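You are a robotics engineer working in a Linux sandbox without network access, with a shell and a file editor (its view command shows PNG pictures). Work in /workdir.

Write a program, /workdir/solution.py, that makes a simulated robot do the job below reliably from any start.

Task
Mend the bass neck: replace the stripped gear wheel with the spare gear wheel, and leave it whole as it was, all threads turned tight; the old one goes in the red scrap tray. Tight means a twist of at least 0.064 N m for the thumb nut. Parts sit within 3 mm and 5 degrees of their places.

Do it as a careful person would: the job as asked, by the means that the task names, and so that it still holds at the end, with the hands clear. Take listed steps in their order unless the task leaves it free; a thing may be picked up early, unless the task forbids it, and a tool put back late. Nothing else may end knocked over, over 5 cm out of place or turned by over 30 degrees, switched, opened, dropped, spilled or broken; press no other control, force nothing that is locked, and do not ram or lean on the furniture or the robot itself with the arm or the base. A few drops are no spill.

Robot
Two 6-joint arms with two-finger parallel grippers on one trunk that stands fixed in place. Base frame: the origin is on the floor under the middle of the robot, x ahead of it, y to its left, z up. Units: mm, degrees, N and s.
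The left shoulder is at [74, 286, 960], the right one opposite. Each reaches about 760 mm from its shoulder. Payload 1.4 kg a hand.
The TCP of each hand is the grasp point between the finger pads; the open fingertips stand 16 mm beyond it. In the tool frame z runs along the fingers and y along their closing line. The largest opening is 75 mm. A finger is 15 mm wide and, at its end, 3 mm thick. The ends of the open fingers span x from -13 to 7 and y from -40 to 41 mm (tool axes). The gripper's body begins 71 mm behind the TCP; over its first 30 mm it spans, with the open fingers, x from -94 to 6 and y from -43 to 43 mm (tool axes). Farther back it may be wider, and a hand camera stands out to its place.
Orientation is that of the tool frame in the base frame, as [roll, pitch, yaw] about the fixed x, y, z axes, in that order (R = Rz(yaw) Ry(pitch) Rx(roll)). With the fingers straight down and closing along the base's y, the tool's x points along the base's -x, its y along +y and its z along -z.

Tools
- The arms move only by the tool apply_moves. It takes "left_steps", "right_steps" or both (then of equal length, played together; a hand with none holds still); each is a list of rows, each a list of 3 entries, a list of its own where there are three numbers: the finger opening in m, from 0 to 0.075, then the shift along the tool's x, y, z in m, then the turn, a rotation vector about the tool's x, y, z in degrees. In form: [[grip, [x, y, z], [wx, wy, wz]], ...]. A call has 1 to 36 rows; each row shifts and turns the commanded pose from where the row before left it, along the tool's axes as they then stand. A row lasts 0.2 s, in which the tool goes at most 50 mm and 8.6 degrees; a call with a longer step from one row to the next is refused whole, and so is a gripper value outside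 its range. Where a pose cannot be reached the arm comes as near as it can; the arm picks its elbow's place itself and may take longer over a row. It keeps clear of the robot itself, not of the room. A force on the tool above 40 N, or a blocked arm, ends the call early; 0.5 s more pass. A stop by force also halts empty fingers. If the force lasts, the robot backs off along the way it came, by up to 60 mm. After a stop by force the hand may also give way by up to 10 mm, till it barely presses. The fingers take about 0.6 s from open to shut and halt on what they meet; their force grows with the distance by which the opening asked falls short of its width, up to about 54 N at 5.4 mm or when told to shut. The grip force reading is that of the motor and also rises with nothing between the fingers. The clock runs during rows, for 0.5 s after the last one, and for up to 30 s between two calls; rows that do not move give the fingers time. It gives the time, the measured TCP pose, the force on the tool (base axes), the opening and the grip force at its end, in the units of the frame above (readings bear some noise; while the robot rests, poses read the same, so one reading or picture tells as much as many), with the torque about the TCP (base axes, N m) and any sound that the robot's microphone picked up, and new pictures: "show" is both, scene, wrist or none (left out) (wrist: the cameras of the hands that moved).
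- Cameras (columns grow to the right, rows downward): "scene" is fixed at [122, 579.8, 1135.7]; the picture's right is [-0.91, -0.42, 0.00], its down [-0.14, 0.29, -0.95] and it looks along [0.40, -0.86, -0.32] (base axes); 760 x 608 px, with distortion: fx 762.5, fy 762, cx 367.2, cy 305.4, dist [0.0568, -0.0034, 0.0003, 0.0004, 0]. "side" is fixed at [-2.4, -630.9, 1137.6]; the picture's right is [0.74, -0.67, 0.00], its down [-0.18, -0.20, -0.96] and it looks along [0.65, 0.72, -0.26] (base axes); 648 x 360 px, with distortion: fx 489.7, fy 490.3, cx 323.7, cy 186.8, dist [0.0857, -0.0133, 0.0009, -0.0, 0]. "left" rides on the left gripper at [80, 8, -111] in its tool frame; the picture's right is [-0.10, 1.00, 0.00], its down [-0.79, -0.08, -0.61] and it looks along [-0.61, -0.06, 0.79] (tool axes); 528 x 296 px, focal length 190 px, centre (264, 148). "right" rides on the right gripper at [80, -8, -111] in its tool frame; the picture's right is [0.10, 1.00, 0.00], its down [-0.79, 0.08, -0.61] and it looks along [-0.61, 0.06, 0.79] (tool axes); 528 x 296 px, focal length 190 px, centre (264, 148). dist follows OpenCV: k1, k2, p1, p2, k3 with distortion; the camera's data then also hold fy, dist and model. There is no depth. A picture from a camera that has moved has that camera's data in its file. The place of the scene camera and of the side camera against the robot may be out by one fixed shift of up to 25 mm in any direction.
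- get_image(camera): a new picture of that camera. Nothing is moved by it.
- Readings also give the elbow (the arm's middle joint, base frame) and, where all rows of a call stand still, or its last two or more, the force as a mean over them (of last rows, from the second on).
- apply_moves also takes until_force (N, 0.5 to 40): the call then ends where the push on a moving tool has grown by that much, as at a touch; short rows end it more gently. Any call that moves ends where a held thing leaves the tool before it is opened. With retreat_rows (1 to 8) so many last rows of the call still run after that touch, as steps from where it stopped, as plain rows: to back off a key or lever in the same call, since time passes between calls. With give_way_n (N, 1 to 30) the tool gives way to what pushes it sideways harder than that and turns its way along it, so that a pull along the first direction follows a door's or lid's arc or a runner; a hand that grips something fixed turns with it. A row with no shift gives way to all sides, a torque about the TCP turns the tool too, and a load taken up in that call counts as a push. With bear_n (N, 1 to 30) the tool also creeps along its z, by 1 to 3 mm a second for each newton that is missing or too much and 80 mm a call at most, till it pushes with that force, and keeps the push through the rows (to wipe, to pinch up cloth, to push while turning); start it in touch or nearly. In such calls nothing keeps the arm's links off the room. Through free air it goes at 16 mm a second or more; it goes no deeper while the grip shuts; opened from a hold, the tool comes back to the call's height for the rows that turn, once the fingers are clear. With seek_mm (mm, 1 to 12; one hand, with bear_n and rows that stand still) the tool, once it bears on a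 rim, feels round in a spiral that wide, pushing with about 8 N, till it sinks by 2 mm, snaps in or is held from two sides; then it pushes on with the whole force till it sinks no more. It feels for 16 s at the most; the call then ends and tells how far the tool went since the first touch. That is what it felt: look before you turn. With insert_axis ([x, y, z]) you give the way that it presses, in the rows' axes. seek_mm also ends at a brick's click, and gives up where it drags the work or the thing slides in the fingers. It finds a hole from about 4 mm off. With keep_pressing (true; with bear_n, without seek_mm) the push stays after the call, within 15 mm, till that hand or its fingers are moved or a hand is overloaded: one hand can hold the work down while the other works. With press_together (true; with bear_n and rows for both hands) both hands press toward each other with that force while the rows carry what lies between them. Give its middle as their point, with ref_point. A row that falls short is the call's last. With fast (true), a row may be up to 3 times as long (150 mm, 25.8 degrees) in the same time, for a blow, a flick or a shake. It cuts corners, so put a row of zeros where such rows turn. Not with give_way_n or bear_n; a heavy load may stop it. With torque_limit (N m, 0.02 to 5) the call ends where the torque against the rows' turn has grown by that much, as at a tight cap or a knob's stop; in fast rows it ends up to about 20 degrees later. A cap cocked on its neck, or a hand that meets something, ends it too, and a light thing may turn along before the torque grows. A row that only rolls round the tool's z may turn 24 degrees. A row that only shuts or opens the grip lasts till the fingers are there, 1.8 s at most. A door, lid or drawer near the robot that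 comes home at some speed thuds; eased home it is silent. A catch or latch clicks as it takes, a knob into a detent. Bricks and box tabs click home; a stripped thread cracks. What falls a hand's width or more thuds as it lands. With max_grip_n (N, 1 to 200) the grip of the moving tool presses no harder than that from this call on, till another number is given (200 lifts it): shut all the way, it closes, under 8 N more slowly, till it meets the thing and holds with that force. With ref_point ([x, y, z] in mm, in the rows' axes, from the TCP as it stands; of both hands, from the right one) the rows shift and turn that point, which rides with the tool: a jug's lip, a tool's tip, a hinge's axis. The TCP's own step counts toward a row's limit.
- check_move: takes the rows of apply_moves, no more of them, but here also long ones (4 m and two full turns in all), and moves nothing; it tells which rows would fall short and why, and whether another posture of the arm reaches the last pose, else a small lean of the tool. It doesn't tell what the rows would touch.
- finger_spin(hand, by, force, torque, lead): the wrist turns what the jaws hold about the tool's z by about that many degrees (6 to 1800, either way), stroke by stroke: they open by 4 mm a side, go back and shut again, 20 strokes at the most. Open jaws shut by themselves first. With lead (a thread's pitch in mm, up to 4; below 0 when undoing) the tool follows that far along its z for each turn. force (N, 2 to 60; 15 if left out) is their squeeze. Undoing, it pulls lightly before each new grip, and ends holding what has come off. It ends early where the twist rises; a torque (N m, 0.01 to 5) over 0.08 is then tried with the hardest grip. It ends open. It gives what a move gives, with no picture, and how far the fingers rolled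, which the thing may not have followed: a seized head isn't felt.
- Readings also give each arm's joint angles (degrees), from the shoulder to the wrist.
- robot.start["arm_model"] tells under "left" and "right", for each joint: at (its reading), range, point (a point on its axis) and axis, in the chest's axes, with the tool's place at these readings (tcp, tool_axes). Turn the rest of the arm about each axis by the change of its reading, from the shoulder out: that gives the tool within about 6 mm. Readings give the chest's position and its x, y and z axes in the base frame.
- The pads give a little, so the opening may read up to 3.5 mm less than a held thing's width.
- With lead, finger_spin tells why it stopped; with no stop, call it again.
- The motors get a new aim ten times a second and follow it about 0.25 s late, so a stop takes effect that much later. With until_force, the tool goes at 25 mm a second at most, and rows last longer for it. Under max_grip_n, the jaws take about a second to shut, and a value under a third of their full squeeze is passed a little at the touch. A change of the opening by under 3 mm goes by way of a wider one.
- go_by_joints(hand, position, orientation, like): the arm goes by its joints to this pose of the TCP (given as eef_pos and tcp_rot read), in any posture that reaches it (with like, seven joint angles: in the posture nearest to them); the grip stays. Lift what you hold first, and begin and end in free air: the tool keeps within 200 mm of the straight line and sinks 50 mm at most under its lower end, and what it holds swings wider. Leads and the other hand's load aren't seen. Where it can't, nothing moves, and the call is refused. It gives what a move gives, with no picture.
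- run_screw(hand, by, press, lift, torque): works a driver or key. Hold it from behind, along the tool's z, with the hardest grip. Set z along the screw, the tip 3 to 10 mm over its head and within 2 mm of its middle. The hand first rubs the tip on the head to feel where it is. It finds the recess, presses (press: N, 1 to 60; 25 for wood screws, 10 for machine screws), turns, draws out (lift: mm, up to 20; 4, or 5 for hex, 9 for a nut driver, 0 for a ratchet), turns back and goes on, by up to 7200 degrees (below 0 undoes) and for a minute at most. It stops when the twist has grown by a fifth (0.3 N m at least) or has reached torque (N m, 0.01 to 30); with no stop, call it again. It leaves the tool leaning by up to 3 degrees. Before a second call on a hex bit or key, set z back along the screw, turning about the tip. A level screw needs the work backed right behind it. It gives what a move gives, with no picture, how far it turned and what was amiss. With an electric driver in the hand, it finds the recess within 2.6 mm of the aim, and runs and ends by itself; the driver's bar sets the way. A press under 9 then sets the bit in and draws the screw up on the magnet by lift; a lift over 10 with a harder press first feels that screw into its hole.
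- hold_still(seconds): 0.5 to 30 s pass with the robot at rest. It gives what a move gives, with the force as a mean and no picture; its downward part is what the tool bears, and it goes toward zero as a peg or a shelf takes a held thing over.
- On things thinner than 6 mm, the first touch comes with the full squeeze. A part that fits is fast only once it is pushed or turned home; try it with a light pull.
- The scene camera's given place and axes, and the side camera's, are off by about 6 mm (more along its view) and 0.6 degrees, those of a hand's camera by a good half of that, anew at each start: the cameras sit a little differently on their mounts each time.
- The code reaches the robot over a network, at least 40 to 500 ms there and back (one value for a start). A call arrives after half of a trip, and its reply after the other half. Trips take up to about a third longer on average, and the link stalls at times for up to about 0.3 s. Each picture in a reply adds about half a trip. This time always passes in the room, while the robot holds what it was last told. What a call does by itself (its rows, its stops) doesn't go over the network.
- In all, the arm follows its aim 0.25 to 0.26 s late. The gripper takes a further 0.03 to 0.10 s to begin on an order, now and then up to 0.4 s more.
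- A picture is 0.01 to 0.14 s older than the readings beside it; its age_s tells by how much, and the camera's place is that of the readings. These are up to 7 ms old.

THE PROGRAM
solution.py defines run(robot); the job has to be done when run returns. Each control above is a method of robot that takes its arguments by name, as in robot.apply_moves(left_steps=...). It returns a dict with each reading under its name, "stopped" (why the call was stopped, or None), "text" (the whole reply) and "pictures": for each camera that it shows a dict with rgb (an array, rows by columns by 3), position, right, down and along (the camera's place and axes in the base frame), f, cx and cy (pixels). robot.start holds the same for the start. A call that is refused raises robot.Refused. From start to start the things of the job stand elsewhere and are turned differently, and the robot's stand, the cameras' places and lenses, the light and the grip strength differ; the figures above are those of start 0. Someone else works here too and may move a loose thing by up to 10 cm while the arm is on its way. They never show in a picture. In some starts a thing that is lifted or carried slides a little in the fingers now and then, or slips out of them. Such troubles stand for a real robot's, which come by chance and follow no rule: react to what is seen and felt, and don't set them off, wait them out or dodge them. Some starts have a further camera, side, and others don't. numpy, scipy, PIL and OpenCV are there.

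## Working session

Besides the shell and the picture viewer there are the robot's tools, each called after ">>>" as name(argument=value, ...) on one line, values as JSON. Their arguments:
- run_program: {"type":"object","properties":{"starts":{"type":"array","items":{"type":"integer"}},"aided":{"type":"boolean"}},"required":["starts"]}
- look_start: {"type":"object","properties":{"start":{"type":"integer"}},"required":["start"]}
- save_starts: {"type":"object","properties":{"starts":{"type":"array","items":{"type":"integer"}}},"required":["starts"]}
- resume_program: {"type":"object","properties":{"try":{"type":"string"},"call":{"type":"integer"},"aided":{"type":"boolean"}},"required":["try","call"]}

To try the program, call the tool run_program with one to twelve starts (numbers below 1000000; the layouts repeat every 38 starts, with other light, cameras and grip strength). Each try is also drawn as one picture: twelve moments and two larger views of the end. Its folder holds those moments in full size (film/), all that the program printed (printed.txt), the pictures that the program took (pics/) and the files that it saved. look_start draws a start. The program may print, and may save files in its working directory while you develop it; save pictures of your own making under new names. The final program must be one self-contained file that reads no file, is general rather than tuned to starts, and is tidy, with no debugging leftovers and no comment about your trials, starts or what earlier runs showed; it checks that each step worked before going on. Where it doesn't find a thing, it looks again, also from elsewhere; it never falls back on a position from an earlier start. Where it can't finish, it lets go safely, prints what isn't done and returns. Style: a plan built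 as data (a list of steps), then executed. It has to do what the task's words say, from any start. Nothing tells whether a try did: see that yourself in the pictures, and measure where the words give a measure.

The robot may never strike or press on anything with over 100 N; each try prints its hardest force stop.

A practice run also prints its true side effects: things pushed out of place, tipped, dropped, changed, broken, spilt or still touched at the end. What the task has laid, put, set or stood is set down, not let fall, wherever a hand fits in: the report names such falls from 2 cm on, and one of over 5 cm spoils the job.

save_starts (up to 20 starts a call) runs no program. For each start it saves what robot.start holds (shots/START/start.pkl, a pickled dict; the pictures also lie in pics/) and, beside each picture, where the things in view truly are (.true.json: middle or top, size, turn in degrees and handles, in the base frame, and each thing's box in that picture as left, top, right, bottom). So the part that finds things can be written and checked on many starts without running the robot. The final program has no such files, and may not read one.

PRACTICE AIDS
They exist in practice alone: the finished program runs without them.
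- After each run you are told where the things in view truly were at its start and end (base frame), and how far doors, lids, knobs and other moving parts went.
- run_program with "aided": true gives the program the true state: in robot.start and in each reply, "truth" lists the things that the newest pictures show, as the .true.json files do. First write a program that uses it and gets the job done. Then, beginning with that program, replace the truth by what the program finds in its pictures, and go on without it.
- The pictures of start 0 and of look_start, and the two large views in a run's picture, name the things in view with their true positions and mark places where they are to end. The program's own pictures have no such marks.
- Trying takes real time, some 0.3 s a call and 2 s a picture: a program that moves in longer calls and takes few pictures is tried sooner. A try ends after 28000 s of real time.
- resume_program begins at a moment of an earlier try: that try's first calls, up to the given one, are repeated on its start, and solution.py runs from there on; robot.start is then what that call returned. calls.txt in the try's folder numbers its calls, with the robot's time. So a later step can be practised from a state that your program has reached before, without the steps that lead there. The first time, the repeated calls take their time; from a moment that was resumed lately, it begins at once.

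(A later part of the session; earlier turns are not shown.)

```bash
cd /workdir; cat src/c_head.py src/d_mat.py
```

```text
# ---------------------------------------------------------------- the headstock

def nut_like_spots(view, middle, half):
    """Dark rings round a bright stud in the level plane through middle: rows of x, y and contrast."""
    light, valid, points = view.from_above(np.log(view.rgb.max(2) + 8), middle, half)
    radius = np.hypot(*np.mgrid[-14:15, -14:15])

    def mean(image, low, high):
        ring = ((radius >= low) & (radius < high)).astype(np.float32)
        return cv2.filter2D(image.astype(np.float32), -1, ring / ring.sum())

    body = mean(light, 4.5, 7.5)
    score = np.minimum(ndimage.maximum_filter(mean(light, 0, 1.6), 3) - body, mean(light, 10.5, 13) - body)
    score *= mean(valid, 0, 7) > 0.8
    peaks = (score == ndimage.maximum_filter(score, 11)) & (score > 0.3)
    spots = np.c_[points[peaks][:, :2], score[peaks]]
    return spots[np.argsort(-spots[:, 2])[:14]]


def fit_nuts(view, tops, prior, start=None, reaches=(4, 3, 2, 1.5, 1.5)):
    """The change of the camera's pose that lays the nuts' outlines on the picture."""
    def measure(x, reach):
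        moved = view.moved(x)
        points, pixels, normals = map(np.concatenate, zip(*[moved.outline(t, NUT.radius, NUT.height) for t in tops]))
        pixels = pixels + x[6] * normals
        offset, strength = find_edges(view.grey, pixels, normals, reach)
        trust = np.clip((strength - 6) / 20, 0, 1) * view.sees(pixels)
        return offset, trust, np.c_[moved.pose_slope(points, normals), np.ones(len(points))]

    spread = np.diag([0.0] * 6 + [0.15 ** 2])
    spread[:6, :6] = prior
    x, left, good = fit_edges(measure, spread, reaches, None if start is None else np.r_[start, 0])
    return x[:6], left[:6, :6], good.reshape(len(tops), -1).mean(1)


class Head:
    """The four tuners. All places are reckoned from where their nuts were first seen."""

    def __init__(self, middle, heading):
        self.heading = heading
        self.move(middle, heading)
        self.table = self.middle[2] - STACK_OVER_TABLE
        self.marks = list(range(4))         # the tuners whose nuts serve as landmarks
        self.stripped = self.others = None
        self.end = 1                        # 1 if the headstock's end lies ahead along the heading, else -1

    def move(self, middle, heading):
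        """Put the headstock at a new place, turned by less than a quarter turn."""
        self.middle = np.array(middle, float)
        self.heading += (heading - self.heading + 90 * DEG) % np.pi - 90 * DEG
        corners = [(a * TUNER_GRID[0] / 2, b * TUNER_GRID[1] / 2, 0) for a in (-1, 1) for b in (-1, 1)]
        self.tops = self.middle + corners @ turn([0, 0, self.heading]).T

    @property
    def work(self):
        """The top of the stripped tuner's stack."""
        return self.tops[self.stripped]

    @classmethod
    def find(cls, view, prior):
        """The headstock in a view from high above, or None."""
        best, found = 2.0, None
        for z in view.place[2] - np.array([180.0, 225.0, 280.0]):
            spots = nut_like_spots(view, view.on_plane(view.centre, z), 220)[:, :2]
            for a, b in itertools.permutations(spots, 2):
                scale = length(b - a) / TUNER_GRID[0]
                across = np.array([a[1] - b[1], b[0] - a[0]]) * TUNER_GRID[1] / TUNER_GRID[0]
                corners = np.array([a, b, a + across, b + across])
                gaps = np.linalg.norm(spots[None] - corners[:, None], axis=2)
                if abs(scale - 1) < 0.15 and (gaps.min(1) < 10).sum() >= 3:
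                    head = cls(view.place + (at_height(corners.mean(0), z) - view.place) / scale,
                               np.arctan2(b[1] - a[1], b[0] - a[0]))
                    shares = fit_nuts(view, head.tops, prior, reaches=(6, 4, 3, 2, 1.5))[2]
                    if shares.sum() > best:
                        best, found = shares.sum(), head
        return found

    def both_halves(self, points, end):
        whole = np.vstack([points * (end, side, 1) for side in (1, -1)])
        return self.middle + whole @ turn([0, 0, self.heading]).T

    def find_end(self, space):
        """The keys are where no camera has seen through to the mat."""
        paddles = np.vstack([key + 0.5 * KEY_RADIUS * circle(8) for key in KEYS])
        self.end = min((1, -1), key=lambda end: space.free(self.both_halves(paddles, end)).sum())

    def beside(self, points):
        """Which points lie near the headstock, but not over the board that the neck is tied to."""
        along, across, _ = np.moveaxis((points - self.middle) @ turn([0, 0, self.heading]), -1, 0)
        return (np.hypot(along, across) < 220) & ((np.abs(across) > BOARD[1]) | (self.end * along > BOARD[0]))

    def gap(self, pieces, path, rot):
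        """How near convex pieces (their planes, in the tool frame) come to the headstock and its keys on a path."""
        rim = np.linspace(HEAD_RIM[:-1], HEAD_RIM[1:], 7).reshape(-1, 3)
        keys = [key + np.vstack([KEY_RADIUS * circle(10), (0, -1.5 * KEY_RADIUS, 0)]) for key in KEYS]
        points = np.vstack([self.both_halves(np.vstack([rim] + keys), self.end)] + [top + 9 * circle(6) for top in self.tops])
        points = (points - path[:, None]).reshape(-1, 3) @ rot
        return min((points @ planes[:, :3].T + planes[:, 3]).max(1).min() for planes in pieces)

    def rings(self):
        return np.vstack([self.tops[k] + 13 * circle(8) for k in self.marks])

    @staticmethod
    def face(view, middle, radius):
        """Pixels of a ring's half on the camera's side, or None where they are hidden."""
        outward = circle(40)
        pixels = view.project(middle + radius * outward[outward @ unit(at_height(view.place - middle, 0)) > 0.2])
        return pixels if len(pixels) and view.sees(pixels).all() else None

    def pick_stripped(self, views):
        """The stripped gear wheel is dull brown where the others are yellow."""
        yellows = []
        for top in self.tops:
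            faces = [(view, self.face(view, top - (WASHER.seat + 0.5) * UP, 11.3)) for view in views]
            seen = [np.median(sample(view.rgb[..., 1] - view.rgb[..., 2], pixels))
                    for view, pixels in faces if pixels is not None]
            yellows.append(np.median(seen) if seen else np.inf)
        worst, *others = np.argsort(yellows)
        if not yellows[worst] < 0.6 * yellows[others[0]] < np.inf:
            raise Trouble("no gear wheel looks stripped")
        self.stripped, self.others = worst, others

    def shows(self, view, part):
        """Whether this part is the top one on the stud, by the colour where its face should be."""
        pixels = self.face(view, self.work - (part.seat - part.height) * UP, part.radius - 2.3)
        if pixels is None:
            return False
        warm, green = (np.median(sample(view.tint[..., k], pixels)) for k in range(2))
        return (warm > 1.0 and green > 0.12) == (part is SPARE)

    def stands_higher(self, view):
        """By how much the mended tuner's nut stands higher than the others."""
        def measure(x, reach):
            points, pixels, normals = view.outline(self.work + x * UP, NUT.radius, NUT.height)
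            offset, strength = find_edges(view.grey, pixels, normals, reach)
            return offset, np.clip((strength - 3) / 12, 0, 1) * view.sees(pixels), view.shift_slope(points, normals)[:, 2:]

        fits = [fit_edges(measure, np.array([[25.0]]), (3, 2, 1.5), [start]) for start in (-5.0, 0.0, 5.0)]
        return max(fits, key=lambda fit: fit[2].sum())[0][0]

    def guesses(self, view, prior):
        """Changes of the camera's pose that lay the nuts on nut-like spots, the likeliest first."""
        tops, spots = self.tops[self.marks], nut_like_spots(view, self.middle, 110)
        whiten, tried = np.linalg.inv(np.linalg.cholesky(prior)), {}
        for top, spot in itertools.product(tops, spots):
            gaps = np.linalg.norm(spots[None, :, :2] - (tops - top)[:, None, :2] - spot[:2], axis=2)
            pairs = tuple((k, j) for k, j in enumerate(gaps.argmin(1)) if gaps[k, j] < 14)
            if len(pairs) < 2 or pairs in tried or length(spot[:2] - top[:2]) > 60:
                continue
            mine, seen = map(list, zip(*pairs))
            pixels = view.project(np.c_[spots[seen, :2], tops[mine, 2]])
            fit = least_squares(lambda x: np.r_[(view.moved(x).project(tops[mine]) - pixels).ravel(), whiten @ x],
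                                np.zeros(6), x_scale=[1] * 3 + [0.01] * 3)
            tried[pairs] = (fit.cost - 6 * len(pairs), fit.x)
        return [x for _, x in sorted(tried.values(), key=lambda entry: entry[0])[:3]]

    def sight(self, arm):
        """Correct the arm's pose by the nuts in its picture. Gives the number of nuts that were seen."""
        view = arm.view()
        prior, tops = arm.camera_doubt(view)[1], self.tops[self.marks]
        shown = np.array([view.sees(view.outline(top, NUT.radius, NUT.height)[1]).mean() for top in tops])
        fits = [fit_nuts(view, tops, prior)]
        if fits[0][2].sum() < 0.7 * shown.sum():
            fits += [fit_nuts(view, tops, prior, start) for start in self.guesses(view, prior)]
        change, left, shares = max(fits, key=lambda fit: fit[2].sum())
        count = int((shares > 0.5).sum())
        if count < 1 or shares.sum() < 0.55 * shown.sum():
            return 0
        arm.correct(view, change, left)
        return count


# ---------------------------------------------------------------- the mat and what lies on it

def log_colours(rgb):
    return np.log(cv2.GaussianBlur(rgb.astype(np.float32), (0, 0), 0.8) + 4)


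def mat_colour(picture):
    """The logarithm of the blue mat's colour, as this camera renders it."""
    colours = log_colours(picture["rgb"]).reshape(-1, 3)
    blue = np.where(colours.mean(1) > np.log(30), colours[:, 2] - colours[:, 0], -9)
    level = np.percentile(blue, 93)
    for _ in range(4):
        near = np.abs(blue - level) < 0.12
        level = np.median(blue[near])
    return np.median(colours[near], 0)


def tints(rgb, mat):
    """For each pixel, how much warmer, greener and lighter than the mat it is."""
    return (log_colours(rgb) - mat) @ np.array([[1, -0.5, 1 / 3], [0, 1, 1 / 3], [-1, -0.5, 1 / 3]], np.float32)


def mat_mask(view):
    warm, green, light = np.moveaxis(view.tint, -1, 0)
    return ((np.abs(warm + 0.02) < 0.22) & (np.abs(green) < 0.08) & (light > -1.5) & (light < 0.55)) * view.free


def red_mask(view):
    warm, green, _ = np.moveaxis(view.tint, -1, 0)
    return ((warm > 0.8) & (green < -0.17 * warm)) * view.free


def likeness(view, part):
    """An image that is about 0 on the mat and 1 on the part."""
    weights = np.array(part.tint) / np.array([0.1, 0.06, 0.25]) ** 2
    return view.tint @ (weights / (weights @ part.tint)).astype(np.float32)


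def fit_part(view, part, top, spread, axes=np.eye(3)):
    """Lay a part's outline on its edges against the mat: its top's middle, and the share that was found."""
    image = -likeness(view, part)

    def measure(x, reach):
        points, pixels, normals = view.outline(top + x[:3], part.radius + x[3], part.height, axes=axes)
        offset, strength = find_edges(image, pixels, normals, reach)
        slope = view.shift_slope(points, normals)
        outward = circle(len(points)) @ axes.T
        trust = np.clip((strength - 0.05) / 0.1, 0, 1) * view.sees(pixels + normals)
        return offset, trust, np.c_[slope, (slope * outward).sum(1)]

    x, _, good = fit_edges(measure, np.diag(np.r_[spread, 0.5]) ** 2, (6, 4, 3.5, 3), noise=0.7, tolerance=1.3)
    _, pixels, normals = view.outline(top + x[:3], part.radius, part.height, axes=axes)
    return top + x[:3], min(1.0, good.mean() / max(view.sees(pixels + normals).mean(), 0.5))


def find_part(view, part, middle, half):
    """Where such a part lies on the mat within half of middle, or None."""
    step, mask, plane = (1.0 if half < 150 else 2.0), mat_mask(view), middle + part.height * UP
    mat, valid, points = view.from_above(mask, plane, half, step)
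    body = view.from_above(np.clip(2 * likeness(view, part), 0, 1) * (1 - mask), plane, half, step)[0] * valid
    size = int((part.radius + 14) / step)
    radius = step * np.hypot(*np.mgrid[-size:size + 1, -size:size + 1])

    def mean(image, low, high):
        ring = ((radius >= low) & (radius < high)).astype(np.float32)
        return cv2.filter2D(image.astype(np.float32), -1, ring / ring.sum(), borderType=cv2.BORDER_CONSTANT)

    outer = (part.radius + 2, part.radius + 12)
    score = mean(body, 4.0, part.radius) * mean(mat, *outer) / np.maximum(mean(valid, *outer), 0.5)
    score = cv2.GaussianBlur(score, (0, 0), 1.0)
    peaks = (score == ndimage.maximum_filter(score, int(16 / step))) & (score > 0.2)
    best, found = 0.5, None
    for top in points[peaks][np.argsort(-score[peaks])[:10]]:
        top, share = fit_part(view, part, top, (5.0, 5.0, 0.01))
        face = view.project(top + (part.radius + 3) / 2 * circle(24))
        ring = view.project(top - part.height / 2 * UP + (part.radius + 9) * circle(32))
        around = sample(mask, ring) > 0.5
        if around.sum() < 10 or view.sees(face).mean() < 0.6 or unit(view.place - top)[2] < 0.5:
            continue
        tint = np.array([np.median(sample(view.tint[..., k], face)) for k in range(3)])
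        tint[2] -= np.median(sample(view.tint[..., 2], ring[around]))
        oddness = {kind: length((tint - kind.tint) / [0.35, 0.12, 0.45]) for kind in (NUT, WASHER, OLD, SPARE)}
        expected = np.exp(-(length(top - plane) / 15) ** 2)
        quality = share * min(1.0, around.sum() / view.sees(ring).sum()) - 0.11 * oddness[part] ** 2 + 0.25 * expected
        if quality > best and min(oddness, key=oddness.get) is part:
            best, found = quality, top - part.height * UP
    return found


class Tray:
    """The red scrap tray."""
    HALF, WALL, HEIGHT, FLOOR = np.array([55.0, 40.0]), 5.0, 28.0, 4.0

    def __init__(self, middle, heading):
        self.middle, self.heading, self.axes = middle, heading, turn([0, 0, heading])
        box = itertools.product(*zip(-self.HALF, self.HALF), (0.0, self.HEIGHT))
        self.corners = middle + np.array(list(box)) @ self.axes.T
        self.floor = middle + self.FLOOR * UP

    def match(self, view, red):
        """How well the tray's outline and the red pixels cover each other."""
        hull = cv2.convexHull(np.round(np.clip(view.project(self.corners), -3000, 3000) * 16).astype(np.int32))
        shape = cv2.fillConvexPoly(np.zeros(red.shape, np.float32), hull, 1.0, cv2.LINE_8, 4) * view.free
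        common = (shape * red).sum()
        return common / max(shape.sum() + red.sum() - common, 0.7 * cv2.contourArea(hull) / 256, 1.0)

    @classmethod
    def find(cls, view, middle):
        """The tray in a view of the mat around middle, or None."""
        red = cv2.morphologyEx(red_mask(view), cv2.MORPH_CLOSE, np.ones((5, 5))) * view.free
        plan, valid, points = view.from_above(red, middle + cls.HEIGHT / 2 * UP, 400, 4.0)
        density = cv2.blur(plan * valid, (17, 17))
        if density.max() < 0.6:
            return None
        guess = at_height(points[density > 0.95 * density.max()].mean(0), middle[2])
        rows, columns = np.nonzero(red)
        far = np.linalg.norm(view.on_plane(np.c_[columns, rows], guess[2] + cls.HEIGHT / 2) - guess, axis=1) > 120
        red[rows[far], columns[far]] = 0

        def posed(x):
            return cls(guess + [x[0], x[1], 0], x[2] / 50)

        fits = [minimize(lambda x: -posed(x).match(view, red), np.zeros(3), method="Nelder-Mead", options={
            "initial_simplex": np.array([0, 0, 50 * heading]) + 10 * np.eye(4, 3), "xatol": 0.3, "fatol": 0.002})
            for heading in np.arange(4) * np.pi / 4]
        best = min(fits, key=lambda fit: fit.fun)
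        return posed(best.x) if -best.fun > 0.75 else None

    def still_there(self, view):
        """Whether what the view shows of the tray's place is red."""
        red, valid, points = view.from_above(red_mask(view), self.middle + self.HEIGHT * UP, 70, 2.0)
        inside = valid & (np.abs((points - self.middle) @ self.axes)[..., :2] < self.HALF - 5).all(-1)
        return inside.sum() < 50 or red[inside].mean() > 0.8

    def beyond(self, points):
        """How far points lie outside the tray, seen from above."""
        return (np.abs(((points - self.middle) @ self.axes)[..., :2]) - self.HALF).max(-1)

    def covers(self, points):
        return self.beyond(points) < np.where(points[..., 2] > self.middle[2] + self.HEIGHT + 3, 15, 3)

    def clears(self, points):
        """Which of the points in or over the tray don't touch its walls."""
        return (self.beyond(points) < -self.WALL) | (points[..., 2] > self.middle[2] + self.HEIGHT + 3)

    def holds(self, view, part):
        """Whether a brown patch of the part's size lies amid the tray's red."""
        level = self.floor + part.height * UP
        red, valid, points = view.from_above(red_mask(view), level, 90)
        red = (red > 0.5) & valid & (self.beyond(points) < 20)
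        if not red.any():
            return False
        hull = cv2.convexHull(np.argwhere(red)[:, ::-1].astype(np.int32))
        inside = cv2.erode(cv2.fillConvexPoly(np.zeros(red.shape, np.uint8), hull, 1), np.ones((7, 7)))
        warm, _, light = np.moveaxis(view.from_above(view.tint, level, 90)[0], -1, 0)
        brown = inside * (valid & ~red & (warm > 0.6) & (light < 0))
        return cv2.morphologyEx(brown, cv2.MORPH_OPEN, np.ones((6, 6))).sum() > part.radius ** 2


class Space:
    """What is known to be free: any point that a camera has seen the mat through."""

    def __init__(self):
        self.views = []
        self.ground = False                             # a map of where the mat has been seen
        self.edges = np.array([[0.0, 0.0, -1.0]])       # the lines that bound it

    def add(self, view, middle):
        mask = cv2.erode(mat_mask(view), np.ones((3, 3)), borderType=cv2.BORDER_CONSTANT, borderValue=0)
        self.views = self.views[:16] + self.views[16:][-8:] + [(view, mask)]
        mat, valid, points = view.from_above(mask, middle, 360, 6.0)
        self.ground = self.ground | (valid & (mat > 0.9))
        patches, _ = ndimage.label(ndimage.binary_opening(self.ground, np.ones((5, 5))))
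        large = (patches > 0) & (np.bincount(patches.ravel())[patches] > 500)
        if large.any():
            self.edges = ConvexHull(points[large][:, :2]).equations

    def off_mat(self, points):
        return (points[..., :2] @ self.edges[:, :2].T + self.edges[:, 2]).max(-1) > 0

    def free(self, points):
        flat = points.reshape(-1, 3)
        free = np.zeros(len(flat), bool)
        for view, mask in self.views:
            free[~free] = sample(mask, view.project(flat[~free])) > 0.9
        return free.reshape(points.shape[:-1])
```

```bash
cd /workdir; sed -n 1,380p src/e_job.py
```

```text
# ---------------------------------------------------------------- getting about

# Where the hands look over the bench from: x, y, z, heading and lean (degrees).
LOOKOUTS = {"right": [(380, -110, 930, 30, 0), (400, -40, 920, 100, 0), (420, -160, 920, -40, 0),
                      (300, 0, 920, 45, 0), (450, -100, 920, 25, 15), (330, -280, 920, -20, 0)],
            "left": [(450, 130, 920, -95, 0), (400, 60, 920, -35, 0), (420, 80, 920, 45, 0),
                     (560, 80, 900, -25, 25), (300, 150, 920, -30, 0)]}
LEANS = (0, 10, -15, 20, -25, 30, -30, 35, 40, 45, 50, 55)      # degrees, for picking and laying
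TRAY_LEANS = LEANS + (60, 65)
TOUCH_DRIFT = 2.0       # the soft arm's fingertips slide forward by so much as they come down on something
HOVER = 9.0             # the height of the fingertips before they touch down
MOST_RISK = 40          # so many points of the hand's hull, at most, may pass through unseen space
Way = namedtuple("Way", "cost risk arm place rot door")     # door: whence the hand comes for the last bit
PARKING = {"right": (240, -280, 1000, 0, 5), "left": (240, 300, 1000, 0, 5)}


def pose_from(row):
    return np.array(row[:3], float), pointing(row[3] * DEG, row[4] * DEG)


class Bench:
    """The two arms, what they know of the bench, and how they move loose parts about on it."""

    def __init__(self, robot):
        self.left, self.right = Arm(robot, "left"), Arm(robot, "right")
        self.head = self.tray = None
        self.space = Space()
        self.places = {}        # where each loose part was last seen, or lost
        self.failed = []        # the ways that didn't lead to a part
        self.attempt = 0
        self.dice = np.random.default_rng(1)

    def on_table(self, point):
        return at_height(point, self.head.table)

    def safe_height(self, arm, rot):
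        """The height of the TCP at which the whole hand clears the headstock."""
        return self.head.middle[2] + 24 - (arm.hull(50) @ rot[2]).min()

    def aloft(self, arm, place, rot, extra=0.0):
        """The pose nearest to this one that the arm reaches with the whole hand above the headstock."""
        out = turn([0, 0, arm.bearing(place)])
        for back, tilt in ((0, 0), (0, 4), (15, 0), (-15, 0), (0, 9), (30, 4), (0, 15), (60, 4), (60, 15)):
            spot, axes = place - back * out[:, 0], turn(-tilt * DEG * out[:, 1]) @ rot
            if self.head:
                spot[2] = max(spot[2], self.safe_height(arm, axes) + extra)
            if arm.room_at(spot, axes) > 2 * DEG:
                return spot, axes
        raise OutOfReach(f"the {arm.side} arm can't reach {np.round(place)}")

    def rise(self, arm):
        """Go straight up until the hand truly is higher than the headstock."""
        way_out, arm.way_out = arm.way_out, None
        if way_out:
            arm.go(*way_out, step=6.0)
        for _ in range(3):
            place, rot = arm.pose()
            if not self.head or place[2] > self.safe_height(arm, rot) - 6:
                return
            place, rot = self.aloft(arm, place, rot, 5.0)
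            arm.go(place, rot, step=12.0)
            if arm.pose()[0][2] < place[2] - 11:
                arm.aim = arm.joints
        raise Trouble(f"the {arm.side} hand doesn't get clear of the work")

    def park(self, arm):
        if not arm.parked:
            self.rise(arm)
            arm.go(*self.aloft(arm, *pose_from(PARKING[arm.side])), step=40.0, arch=25.0)
            arm.parked = True

    def travel(self, arm, place, rot, grip=None):
        """Go to a pose, or over it if it is low, with the other arm out of the way; and look."""
        place, rot = self.aloft(arm, place, rot)
        self.park(self.left if arm is self.right else self.right)
        arm.parked = False
        self.rise(arm)
        arm.settle(place, rot, grip=grip, arch=25.0, show="wrist")
        if arm.opening > 74 and len(arm.mount.shots) < 6:
            arm.mount.learn(arm.reply["pictures"][arm.side], arm.opening)
        if self.head:
            self.head.sight(arm)
        view = arm.view()
        if arm.sighted:
            self.space.add(view, self.on_table(self.head.middle))
        return view

    def reach(self, arm, place, rot, tolerance):
        """Bring the tool to a pose in free air, as exactly as the nuts in the picture tell it."""
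        for _ in range(6):
            arm.settle(place, rot, step=7.0, show="wrist")
            self.head.sight(arm)
            if (np.abs(arm.tips() - place - TIP * rot[:, 2]) < tolerance).all():
                return

    def risk(self, points, wanted=None):
        """For each point, how likely it is to be inside something."""
        height = points[..., 2] - self.head.middle[2]
        airy = self.head.beside(points) & ((points[..., 2] > self.head.table + 35) | self.space.off_mat(points))
        clear = self.space.free(points)
        clear |= (height > 10) & (np.linalg.norm((points - self.head.middle)[..., :2], axis=-1) < 150)
        clear |= (height > 35) & (np.linalg.norm(points[..., :2], axis=-1) < 520)
        if self.tray:
            clear = np.where(self.tray.covers(points), self.tray.clears(points), clear)
        for part, place in self.places.items():
            if part is not wanted:
                clear &= np.linalg.norm(points - place, axis=-1) > part.radius + 7
        return ~clear * np.select([airy, height > 25], [0.04, 0.1], 1.0)

    def way_risk(self, arm, opening, pieces, place, rot, door, wanted):
        """How much stands in the hand's way, as it comes down by the door to this place."""
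        margins = np.array([(6, 0, 0), (-6, 0, 0), (0, 6, 0), (0, -6, 0)])
        stops = place + np.array([2 * UP, door, door + 25 * UP])
        risk = self.risk((arm.hull(opening) @ rot.T)[:, None, None] + stops[:, None] + margins, wanted).sum()
        path = place + np.vstack([0 * UP, np.linspace(HOVER * UP, door, 4), np.linspace(door, door + 70 * UP, 12)])
        return risk + 8 * max(0.0, 6 - self.head.gap(pieces, path, rot))

    def ways_to(self, arm, point, opening, wanted=None, leans=LEANS):
        """Ways to bring the fingertips down on a point, the cheapest first."""
        ways, pieces = [], arm.pieces(opening)
        for lean in leans:
            awkward = abs(lean) / 10 + 2 * (lean < 0) + max(0, lean - (35 if wanted else 55)) / 4
            if ways and awkward > min(way.cost for way in ways) + 3:
                continue
            for roll in np.arange(-105, 106, 10) * DEG:
                rot = pointing(arm.bearing(point) + roll, lean * DEG)
                pad = rot @ [np.interp(lean, (-15, 0, 45), (-5.0, 0.5, 6.0)), 0.0, TIP]
                place = point - at_height(pad, (arm.hull(opening) @ rot[2]).min())
                door = 25 * UP + (lean * at_height(rot[:, 0], 0) * 1.3 if wanted and lean < 0 else 0)
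                room = arm.room_at(place - 10 * UP, rot)
                room = min(room, arm.room_at(place + door + 15 * UP, rot)) if room > 4 * DEG else room
                if room > 4 * DEG:
                    risk = self.way_risk(arm, opening, pieces, place, rot, door, wanted)
                    tried = sum(way.arm is arm and length(way.place - place) < 25 and length(way.rot - rot) < 0.7
                                for way in self.failed)
                    cost = awkward + abs(roll) + max(0.0, 3.5 - room / (5 * DEG)) + risk + 2.5 * tried
                    ways.append(Way(cost + self.dice.normal() * 0.5 * self.attempt, risk, arm, place, rot, door))
        return sorted(ways, key=lambda way: way.cost)

    def vantage(self, arm, points, roll):
        """A pose from which the hand's camera sees these points well."""
        middle, shot, choices = points.mean(0), arm.hand_view(), []
        out = turn([0, 0, arm.bearing(middle)])
        for lean, back, side in itertools.product((0, 15, 30), range(-40, 201, 20), (-50, 0, 50)):
            rot = pointing(arm.bearing(middle) + roll, lean * DEG)
            place = at_height(middle + out @ [-back, side, 0], self.safe_height(arm, rot) + 25)
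            view = shot.posed(place + rot @ shot.place, rot @ shot.axes)
            seen = view.sees(view.project(points)).mean()
            choices.append((seen - length(view.place - middle) / 1000 - lean / 300, place, rot))
        for _, place, rot in sorted(choices, key=lambda choice: -choice[0]):
            if arm.room_at(place, rot) > 4 * DEG and self.risk(place + arm.hull(75) @ rot.T).sum() < 1.5:
                return place, rot
        raise OutOfReach(f"the {arm.side} hand has no view of {np.round(middle)}")

    def close_views(self, arm, points, rolls=(0, 70, -70)):
        """Views of these points from several sides."""
        for roll in rolls:
            with suppress(OutOfReach):
                yield self.travel(arm, *self.vantage(arm, points, roll * DEG), grip=None if arm.load else 75)

    def wide_views(self, arm):
        """Views of the whole bench."""
        for row in LOOKOUTS[arm.side]:
            with suppress(OutOfReach):
                yield self.travel(arm, *pose_from(row), grip=None if arm.load else 75)

    def views_of(self, points, arms):
        """Ever more views: first of these points, if there are any, then of the whole bench."""
        for arm in arms if points is not None else []:
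            yield from self.close_views(arm, points)
        for arm in arms:
            yield from self.wide_views(arm)

    def nearest_first(self, point):
        return sorted((self.right, self.left), key=lambda arm: length(point - arm.chain.points[0]))

    def locate(self, part, first=None):
        """Look for a loose part, and note where it lies."""
        last = self.places.get(part)
        middle = self.on_table(self.head.middle) if last is None else last
        arms = sorted(self.nearest_first(middle), key=lambda arm: arm is not first)
        for view in self.views_of(None if last is None else last + 50 * circle(12), arms):
            place = find_part(view, part, middle, 300)
            if place is not None:
                self.places[part] = place
                return
        raise Lost(f"the {part.name} is nowhere to be seen")

    def locate_tray(self, arms):
        for view in self.views_of(self.tray and self.tray.corners, arms):
            tray = Tray.find(view, self.on_table(self.head.middle))
            if tray:
                self.tray = tray
                return view
        raise Trouble("the red tray is nowhere to be seen")

    # -- loose parts

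    def approach(self, part, way, opening):
        """Bring the hand to the door of a way. Tells whether it got there, with the part still in its place."""
        arm, rot, planned = way.arm, way.rot, self.places[part]
        door = way.place + way.door - planned
        seen = find_part(self.travel(arm, planned + door, rot, opening), part, planned, 140)
        hidden = seen is None
        if hidden:
            self.locate(part, arm)
        else:
            self.places[part] = seen
        if length(self.places[part] - planned) > (20 if hidden else 12):
            return False
        door = door + self.places[part]
        if hidden:
            self.travel(arm, door, rot, opening)
        arm.settle(door, rot, step=15.0, show="wrist")
        if length(arm.pose()[0] - door) > 12:
            return False
        seen = self.glimpse(arm, part, self.places[part])
        if seen is None:
            return hidden or not self.looks_down(arm, self.places[part])
        moved, self.places[part] = length(seen - self.places[part]), seen
        return moved < 8

    @staticmethod
    def looks_down(arm, point):
        """Whether the hand's camera looks at a point steeply enough to tell how far away it is."""
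        return unit(arm.view().place - point)[2] > 0.55

    def glimpse(self, arm, part, point):
        """Where the part lies near a point, if the hand's camera can tell."""
        return find_part(arm.view(), part, point, 20) if self.looks_down(arm, point) else None

    def pick(self, part, way):
        """Pick a part off the mat, with the fingertips down at the mat. Tells whether that worked."""
        arm, rot, offset, opening = way.arm, way.rot, way.place - self.places[part], 2 * part.radius + 18
        if not self.approach(part, way, opening):
            return False
        place, sideways = self.places[part], length(way.door[:2]) > 0
        goal = place + offset - 7 * UP + TOUCH_DRIFT * at_height(rot[:, 0], 0)
        arm.way_out = (place + offset + way.door, rot) if sideways else None
        for again in range(4):
            if again or sideways:
                arm.tremble(goal + (7 + HOVER) * UP, rot)
            arm.tremble(goal, rot, show="wrist")
            if arm.lowest() > self.head.table + 12:
                return False
            seen = self.glimpse(arm, part, at_height(place, arm.lowest()))
            place = place if seen is None else seen
            miss = at_height(place + offset - arm.pose()[0], 0)
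            if (np.abs(miss @ rot[:, :2]) < (2.2, 4.5)).all():
                break
            goal = goal + miss
        arm.close()
        if not arm.holds(part):
            arm.open(opening)
            return False
        arm.load = Load(part, at_height(place, arm.lowest()), arm.pose())
        del self.places[part]
        return True

    def best_way(self, part, arm, leans):
        """The best way to a loose part: with this hand and these leans, or else with any; and whether it is the former."""
        point, opening = self.places[part], 2 * part.radius + 18
        choices = [(way.cost, way, True) for way in self.ways_to(arm, point, opening, part, leans)[:1]]
        if not choices or choices[0][0] > 8:
            choices += [(way.cost + 6, way, False)
                        for helper in (self.right, self.left) for way in self.ways_to(helper, point, opening, part)[:1]]
        if not choices:
            raise Trouble(f"no hand reaches the {part.name}")
        return min(choices, key=lambda choice: choice[0])[1:]

    def look_round(self, part, arm, leans):
        """Look at a part from more sides, until there is a clear way to it."""
        place = self.places[part]
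        for view in self.views_of(place + 50 * circle(12), self.nearest_first(place)[:1]):
            seen = find_part(view, part, place, 140) if length(view.place - place) < 300 else None
            self.places[part] = self.places[part] if seen is None else seen
            if self.best_way(part, arm, leans)[0].risk < 4:
                return

    def take(self, part, arm, leans):
        """Get a loose part into this hand; where it can't reach, any hand first brings the part nearer."""
        looked = None
        for _ in range(7):
            if part not in self.places:
                self.locate(part)
            way, direct = self.best_way(part, arm, leans)
            if way.risk > 4 and (looked is None or length(looked - self.places[part]) > 20):
                self.look_round(part, arm, leans)
                looked, (way, direct) = self.places[part], self.best_way(part, arm, leans)
            if way.risk > MOST_RISK:
                raise Trouble(f"no hand can get at the {part.name}")
            if self.pick(part, way):
                if direct:
                    return
                self.lay_aside(way.arm)
            else:
                self.failed.append(way)
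        raise Trouble(f"the {part.name} could not be picked up")

    def free_spots(self):
        """Clear places on the mat near the work, the best first."""
        line = np.arange(-260, 261, 4.0)
        points = self.on_table(self.head.work) + np.stack(np.meshgrid(line, line, 1.0), -1)[:, :, 0]
        room = 4 * ndimage.distance_transform_edt(self.risk(points) == 0)
        keys = self.head.both_halves(KEYS, self.head.end)
        to_keys = np.linalg.norm((points[..., None, :] - keys)[..., :2], axis=-1).min(-1)
        score = np.minimum(room, 36) - 0.06 * np.linalg.norm(points - self.head.work, axis=-1)
        score -= 0.2 * (np.maximum(0, 110 - to_keys) + np.maximum(0, TRUNK_FRONT + 125 - points[..., 0]))
        for arm, most in ((self.right, 460), (self.left, 500)):
            score[np.linalg.norm((points - arm.chain.points[0])[..., :2], axis=-1) > most] = -99
        while score.max() > -15:
            best = points[np.unravel_index(score.argmax(), score.shape)]
            score[np.linalg.norm(points - best, axis=-1) < 18] = -99
            yield self.on_table(best)

    def lower(self, arm, point, rot, press):
        """Set the load down on a point, let go and rise."""
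        part, points = arm.load.part, np.vstack([arm.load.rims(), arm.hull(arm.opening)]) @ rot.T
        place = at_height(point - rot @ arm.load.bottom, point[2] - points[:, 2].min())
        arm.settle(place + 16 * UP, rot, step=15.0)
        arm.go(place - press * UP, rot, step=4.0)
        arm.open(2 * part.radius + 16)
        self.places[part] = self.on_table(point)
        self.rise(arm)

    def lay_aside(self, arm):
        """Lay the load on a clear spot of the mat that both hands can reach."""
        part, choices = arm.load.part, []
        opening = 2 * part.radius + 18
        for rank, spot in enumerate(itertools.islice(self.free_spots(), 8)):
            again = self.ways_to(self.right, spot, opening, leans=(0,))
            for way in self.ways_to(arm, spot, opening) if again else []:
                tilt = np.arccos(min(1.0, (way.rot @ arm.load.axes)[2, 2]))
                if tilt < 35 * DEG and way.risk < MOST_RISK:
                    choices.append((way.cost + again[0].cost + tilt / (8 * DEG) + 0.7 * rank, spot, way.place, way.rot))
            if choices and min(choice[0] for choice in choices) < 0.7 * rank + 1.5:
                break
        taken = []
        for _, spot, place, rot in sorted(choices, key=lambda choice: choice[0]):
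            if any(length(spot - other) < 1 for other in taken):
                continue
            view = self.travel(arm, place, rot)
            mat, valid, points = view.from_above(mat_mask(view), spot, 24)
            if (valid & (mat < 0.5) & (np.linalg.norm(points - spot, axis=-1) < 24)).sum() < 60:
                self.lower(arm, spot, rot, 5.0)
                return
            taken.append(spot)
        raise Trouble(f"there is no room on the mat for the {part.name}")

    def recover(self):
        """After a trouble: note what was lost, lay down what is held, and get the hands off the work."""
        for arm in (self.right, self.left):
            if arm.load and not arm.holds(arm.load.part):
                self.places[arm.load.part] = self.on_table(arm.tips())
                arm.open(30)
            if not arm.load and arm.grip == 0:
                arm.open(min(75.0, arm.opening + 14))
            self.rise(arm)
            if arm.load:
                self.lay_aside(arm)


# ---------------------------------------------------------------- the repair

class Repair(Bench):
    """The steps of the job. Each checks its result, raises Trouble if that is wrong, and may be repeated."""

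    def __init__(self, robot):
        super().__init__(robot)
        self.strokes = 0        # half turns by which the nut is undone
        self.idle_twists = []   # what the wrist's own friction reads as

    def tcp_at(self, depth):
        """The place of the upright TCP over the stud with the fingertips so far below the top of the stack."""
        return self.head.work + (TIP - depth) * UP

    def stroke_ends(self):
        bearing = self.right.bearing(self.head.work)
```

```bash
cd /workdir; sed -n 380,700p src/e_job.py
```

```text
        bearing = self.right.bearing(self.head.work)
        return bearing - 90 * DEG, bearing + 90 * DEG

    def grip_axes(self, part):
        """Gear wheels are gripped across the neck, clear of the worm; the washer along it, in full view."""
        if part is NUT:
            return pointing(self.stroke_ends()[1])
        bearing = self.right.bearing(self.head.work)
        heading = self.head.heading + (90 * DEG if part is WASHER else 0.0)
        return pointing(bearing + (heading - bearing + 90 * DEG) % np.pi - 90 * DEG)

    def find_head(self):
        arm, views = self.right, []
        for count, view in enumerate(self.wide_views(arm)):
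            if not self.head:
                self.head = Head.find(view, arm.camera_doubt(view)[1])
                if not self.head or not self.head.sight(arm):
                    self.head = None
                    continue
            views.append(arm.view())
            if count >= 2:
                break
        if not self.head:
            raise Trouble("the headstock is nowhere to be seen")
        self.head.pick_stripped(views + list(self.close_views(arm, self.head.rings(), (85, 0, -85))))
        self.head.find_end(self.space)

    def find_the_rest(self):
        list(self.close_views(self.left, self.head.rings(), (-60, 0, 60)))
        next(self.wide_views(self.left), None)
        if not self.left.sighted:
            raise Trouble("the left hand's camera doesn't find the tuners")
        middle = self.on_table(self.head.middle)
        to_spare = to_tray = np.inf
        for view, _ in self.space.views:
            tray, place = Tray.find(view, middle), find_part(view, SPARE, middle, 300)
            if tray and length(view.place - tray.middle) < to_tray:
                to_tray, self.tray = length(view.place - tray.middle), tray
            if place is not None and length(view.place - place) < to_spare:
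                to_spare, self.places[SPARE] = length(view.place - place), place
        if not self.tray:
            self.locate_tray([self.left, self.right])
        if SPARE not in self.places:
            self.locate(SPARE)

    def follow_neck(self):
        """Find the headstock anew, in case that someone has moved it."""
        for view in self.wide_views(self.right):
            found = Head.find(view, self.right.camera_doubt(view)[1])
            if found:
                self.head.move(view.on_plane(view.project(found.middle), self.head.middle[2]), found.heading)
                self.space = Space()
                for arm in (self.right, self.left):
                    arm.mistrust()
                list(self.close_views(self.right, self.head.rings(), (85, 0, -85)))
                return

    def over_stud(self, rot, opening=None):
        arm = self.right
        self.travel(arm, self.tcp_at(0), rot, opening)
        self.reach(arm, self.tcp_at(-8), rot, 2.5)
        if not self.head.sight(arm):
            self.follow_neck()
            raise Trouble("the tuners are not where they were")

    def grip_nut(self, heading, force):
        arm, depth = self.right, NUT.seat - 1 - min(0.5 * self.strokes, 6.0)
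        self.reach(arm, self.tcp_at(depth), pointing(heading), np.array([2.0, 2.0, 1.5]))
        arm.close(force)
        if not arm.holds(NUT):
            raise Trouble("the thumb nut is not between the fingers")
        return depth

    def nut_is_loose(self, heading):
        """Pull lightly at the nut, and once more if it follows; if it stays, ease off again."""
        arm = self.right
        start = at_height(arm.pose(arm.aim)[0], arm.pose()[0][2])
        for pull in (10.0, 16.0):
            arm.tremble(start + pull * UP, pointing(heading))
            if arm.pose()[0][2] < start[2] + pull - 6:
                arm.go(start, pointing(heading))
                return False
        return True

    def unscrew(self):
        arm, (first, last) = self.right, self.stroke_ends()
        self.over_stud(pointing(first), 34)
        self.head.marks = self.head.others
        for _ in range(24):
            depth = self.grip_nut(first, 30)
            arm.swing(self.tcp_at(depth), (first, last), rise=2.0)
            self.strokes += 1
            bottom, pose = self.head.work - (NUT.seat - min(0.5 * self.strokes, 7.0)) * UP, arm.pose()
            if self.nut_is_loose(last):
                arm.load = Load(NUT, bottom, pose)
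                arm.close()
                return
            arm.open(34)
            arm.swing(self.tcp_at(depth - 2), (last, first))
        raise Trouble("the thumb nut doesn't come off")

    def lift_off(self, part):
        arm, rot, opening = self.right, self.grip_axes(part), 2 * part.radius + 12
        self.over_stud(rot, opening)
        depth = part.seat - 1.5
        for _ in range(3):
            self.reach(arm, self.tcp_at(depth), rot, np.array([1.5, 1.5, 0.9]))
            arm.close()
            if arm.holds(part):
                arm.load = Load(part, self.head.work - part.seat * UP, arm.pose())
                arm.go(self.tcp_at(-14), rot, step=4.0)
                return
            depth += -1.0 if arm.opening > 2 * part.radius else 1.0
            arm.open(opening)
        raise Trouble(f"the {part.name} is not on the stud")

    def take_off(self, part):
        """Take a part off the stud and lay it on the mat."""
        if part in self.places and (self.attempt % 2 == 0 or length((self.places[part] - self.head.work)[:2]) > 15):
            with suppress(Lost):
                return self.locate(part)
        self.unscrew() if part is NUT else self.lift_off(part)
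        self.places.pop(part, None)
        self.lay_aside(self.right)
        self.check_laid(self.right, part)

    def check_laid(self, arm, part):
        place = find_part(arm.view(), part, self.places[part], 40)
        if place is None:
            raise Trouble(f"the {part.name} is not where it was laid")
        self.places[part] = place

    def ways_to_tray(self, arm):
        return self.ways_to(arm, self.tray.floor, 40, leans=TRAY_LEANS)

    def in_tray(self, arm):
        return self.tray.holds(self.locate_tray([arm]), OLD)

    def scrap(self):
        """Lay the stripped gear wheel in the red tray."""
        if self.attempt and self.in_tray(self.left):
            return
        ways = self.ways_to_tray(self.left) + self.ways_to_tray(self.right)
        if not ways:
            raise Trouble("the red tray is out of reach")
        way = min(ways, key=lambda way: way.cost)
        arm, lean = way.arm, lean_of(way.rot) / DEG
        self.take(OLD, arm, [choice for choice in LEANS if lean - 36 < choice < max(lean - 10, 31)])
        for _ in range(3):
            self.locate_tray([arm])
            ways = [way for way in self.ways_to_tray(arm) if (way.rot @ arm.load.axes)[2, 2] > 0.6]
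            if not ways or ways[0].risk > MOST_RISK:
                raise Trouble("the red tray is out of this hand's reach")
            view = self.travel(arm, ways[0].place, ways[0].rot)
            if self.tray.still_there(view):
                self.lower(arm, self.tray.floor, ways[0].rot, 2.0)
                break
        if arm.load or not self.in_tray(arm):
            raise Trouble("the stripped gear wheel is not in the tray")
        del self.places[OLD]

    def weigh_up(self):
        """Measure, against the mat, how the load sits in the fingers. Tells whether it sits well."""
        arm, load = self.right, self.right.load
        up = load.part.height * load.axes[:, 2]
        top, share = fit_part(arm.hand_view(), load.part, load.bottom + up, (3.0, 0.4, 0.01), load.axes)
        load.bottom = top - up
        return share > 0.45 and abs(load.bottom[0]) < 4.5

    def set_on_stud(self, part, rot):
        """Set the load on the stud's end and feel for its hole, with a light push.

        Gives the TCP's place with the load on the stud's end, and whether it has sunk deeper.
        """
        arm = self.right
        level = self.head.work - UP - rot @ arm.load.bottom
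        self.reach(arm, level + 9 * UP, rot, np.array([1.2, 1.2, 3.0]))
        goal = level - 6 * UP
        for radius in (0.0, 0.0, 0.0) if part is NUT else (0.0, 1.5, 2.5, 2.5, 3.5, 3.5):
            arm.tremble(goal, rot, radius, size=1.5, show="wrist")
            self.head.sight(arm)
            miss = level - arm.pose()[0]
            if miss[2] > 3 or (part is NUT and length(miss[:2]) < 1.2):
                break
            goal = goal + 0.8 * at_height(miss, 0)
        return level, miss[2] > 3

    def slide_on(self, part):
        arm, rot = self.right, self.grip_axes(part)
        self.over_stud(rot)
        for _ in range(2):
            level, sunk = self.set_on_stud(part, rot)
            if sunk:
                seated = at_height(arm.pose()[0], level[2] + 1 - part.seat)
                arm.tremble(seated - 4 * UP, rot, size=1.5)
                if arm.pose()[0][2] < seated[2] + 3:
                    arm.open(2 * part.radius + 14)
                    return
            arm.go(level + 16 * UP, rot, step=4.0)
        raise Trouble(f"the {part.name} doesn't go onto the stud")

    def start_thread(self):
        arm, (first, last) = self.right, self.stroke_ends()
        self.over_stud(pointing(last))
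        for _ in range(3):
            level, _ = self.set_on_stud(NUT, pointing(last))
            depth = self.head.work[2] + TIP - level[2]
            arm.swing(self.tcp_at(depth + 6), (last, first), round_point=arm.load.bottom)
            if not self.nut_is_loose(first):
                arm.open(34)
                self.strokes = max(self.strokes - 1, 10)
                return
            arm.swing(self.tcp_at(-15), (first, last))
        raise Trouble("the thumb nut doesn't take the thread")

    def put_on(self, part):
        """Fetch a part from the mat and put it on the stud."""
        arm = self.right
        if not (self.attempt and part not in self.places):
            self.take(part, arm, (0,))
            place, rot = arm.pose()
            arm.go(place + 45 * UP, rot, step=10.0, show="wrist")
            if not self.weigh_up():
                raise Trouble(f"the {part.name} sits badly in the fingers")
            self.start_thread() if part is NUT else self.slide_on(part)
        if part is not NUT:
            self.over_stud(self.grip_axes(WASHER), 40)
            if not self.head.shows(arm.view(), part):
                self.places[part] = self.on_table(self.head.work)
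                raise Trouble(f"the {part.name} is not on the stud")

    def nut_is_tight(self):
        """With the hardest grip, turn on in small steps until the twist is well over what is asked."""
        arm, heading = self.right, self.right.bearing(self.head.work) + 30 * DEG
        depth = self.grip_nut(heading, 200)
        idle = np.clip(np.median(self.idle_twists or [0.0]), 0.04, 0.3)
        for _ in range(20):
            arm.swing(self.tcp_at(depth), (heading, heading - 2.5 * DEG))
            heading -= 2.5 * DEG
            if arm.twist - idle > FIRM_TWIST:
                print(f"the thumb nut bears a twist of {arm.twist - idle:.2f} N m")
                break
        tight = arm.twist - idle > FIRM_TWIST
        arm.open(34)
        return tight

    def tighten(self):
        arm, (first, last) = self.right, self.stroke_ends()
        if arm.tips()[2] > self.head.work[2] + 5:
            self.over_stud(pointing(last), 34)
        for _ in range(24):
            arm.swing(self.tcp_at(1), (heading_of(arm.pose()[1]), last))
            depth, home = self.grip_nut(last, 15), False
            try:
                arm.swing(self.tcp_at(depth), (last, first), rise=-0.5, torque_limit=0.1)
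                self.idle_twists.append(arm.twist)
                self.strokes = max(self.strokes - 1, 0)
            except Stopped:
                home = True
            arm.open(34)
            if (home or self.strokes < 1) and self.nut_is_tight():
                return
        raise Trouble("the thumb nut doesn't get tight")

    def inspect(self):
        """The mended tuner has to stand as high as the others, on a brass wheel."""
        arm = self.right
        self.over_stud(self.grip_axes(WASHER), 60)
        higher = self.head.stands_higher(arm.view())
        if abs(higher) > 2.5:
            raise Trouble(f"the thumb nut stands {higher:.1f} mm higher than the others")

    def withdraw(self):
        self.recover()
        for arm in (self.right, self.left):
            self.park(arm)


FIRM_TWIST = 0.18       # N m; the task asks for 0.064
ATTEMPTS = 5
PLAN = [
    ("find the tuner with the stripped gear wheel", Repair.find_head),
    ("find the spare gear wheel and the red tray", Repair.find_the_rest),
    ("take off the thumb nut", Repair.take_off, NUT),
    ("take off the washer", Repair.take_off, WASHER),
    ("take off the stripped gear wheel", Repair.take_off, OLD),
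    ("lay the stripped gear wheel in the red tray", Repair.scrap),
    ("put on the spare gear wheel", Repair.put_on, SPARE),
    ("put on the washer", Repair.put_on, WASHER),
    ("start the thumb nut", Repair.put_on, NUT),
    ("tighten the thumb nut", Repair.tighten),
    ("inspect the tuner", Repair.inspect),
]


def carry_out(job, title, step, *arguments):
    """Try a step until it has worked. Tells whether it did."""
    for job.attempt in range(ATTEMPTS):
        try:
            if job.attempt:
                job.recover()
            step(job, *arguments)
            print("done:", title)
            return True
        except Exception as trouble:
            print(f"trying to {title}: {trouble}")
    return False


def run(robot):
    job = Repair(robot)
    for number, step in enumerate(PLAN):
        if not carry_out(job, *step):
            print("NOT DONE:", "; ".join(title for title, *_ in PLAN[number:]))
            break
    carry_out(job, "take the hands away", Repair.withdraw)
```

View /workdir/tmp/m.png

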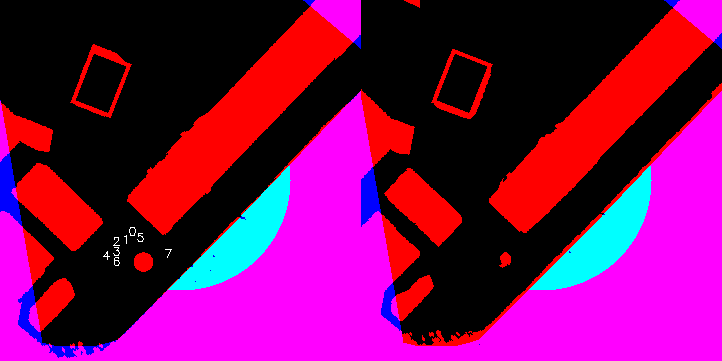

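```bash
cd /workdir; cat t32.py; cat devrun.py; ls runs | tail -30; ls old
```

```text
# state of an old run, planned on by the present source
import sys; from devrun import *
j=main(None,sys.argv[1],int(sys.argv[2]),patch=lambda G,r,j:G.update(print=lambda *a:None))
N={}; load(N,'/workdir/src'); globals().update({k:v for k,v in N.items() if k[0]!='_'}); from builtins import print
j.__class__=Repair; j.left.__class__=j.right.__class__=Arm; H=j.head; H.__class__=Head; old=j.space; j.space=Space(); [j.space.add(v,j.on_table(H.middle)) for v,_ in old.views]; H.find_end(j.space); j.failed=[]; j.attempt=0
R=turn([0,0,H.heading]); print('end',H.end,len(j.space.views)); j.places={}
for y in map(float,sys.argv[3].split(',')):
    row='%4d '%y
    for x in (80,55,42,30,17,0,-21,-45):
        p=j.on_table(H.middle+R@np.array([x,y,0])*H.end); j.places[OLD]=p
        w=sorted(j.ways_to(j.left,p,43,OLD)[:1]+j.ways_to(j.right,p,43,OLD)[:1],key=lambda w:w.cost)
        if not w: row+=' none'; continue
        w=w[0]; path=w.place+np.vstack([0*UP,np.linspace(HOVER*UP,w.door,4),np.linspace(w.door,w.door+70*UP,12)])
        row+=' %s%3d/%4d r%-3dg%-3d'%(w.arm.side[0],round(lean_of(w.rot)/DEG),heading_of(w.rot)/DEG,w.risk,H.gap(w.arm.pieces(43),path,w.rot))
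    print(row,flush=True)
"""development wrapper: records calls, logs the estimate beside the truth"""
from dev import *
import traceback,time
G={}
load(G)
def main(robot,run=None,n=10**9,patch=None):
    rec=Rec(robot,run,n) if run else Rec(robot)
    f=open('trace.txt' if robot else '/workdir/tmp/trace.txt','w')
    Arm=G['Arm']; read=Arm.read; jobs=[]
    init=G['Repair'].__init__
    def init2(s,r): jobs.append(s); init(s,r)
    G['Repair'].__init__=init2
    def read2(s,reply):
        read(s,reply)
        st=[x.name for x in traceback.extract_stack() if x.filename.startswith('/workdir/src')][2:-1]
        j=jobs[-1]; H=getattr(j,'head',None); ref=H.work if H is not None and H.stripped is not None else np.zeros(3)
        p,M=s.pose(); sd=s.side
        f.write('#%d t%.0f %s %s tip %s h%.0f l%.0f op %.1f gf %.0f F %s Tz %.2f %s\n'%(rec.n,reply['clock'],sd[0],'>'.join(st),s.tips()-ref,G['heading_of'](M)/G['DEG'],np.degrees(np.arccos(min(1,-M[2,2]))),s.opening,reply[sd+'_gripper_force'],np.array(reply[sd+'_contact_force']),s.twist,extra(reply)[:200] if rec.n else ''));f.flush()
    Arm.read=read2
    def pr(*a):
        t=' '.join(map(str,a))
        import sys
        e=sys.exc_info()[1]
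        if e is not None and not isinstance(e,G['Trouble']): t+='\n'+traceback.format_exc()[-700:]
        f.write('== '+t+'\n'); f.flush()
        if not t.startswith('done:'): print('#%d'%rec.n,t)
    G['print']=pr
    G['note']=lambda *a:(f.write('   '+' '.join(map(str,a))+'\n'),f.flush())
    if patch: patch(G,rec,jobs)
    t0=time.time()
    try: G['run'](rec)
    except EndOfLog: print('end of log',rec.n)
    return jobs[-1]
023_start97
024_start101
025_start97
026_start83
026_start85
026_start97
027_start101
027_start108
027_start118
027_start120
027_start122
027_start124
027_start126
027_start128
027_start129
027_start78
027_start95
027_start97
028_start130
028_start132
028_start134
028_start136
028_start137
028_start138
028_start140
028_start141
028_start143
028_start144
028_start148
028_start149
src_v1
src_v2
src_v3
src_v4
```

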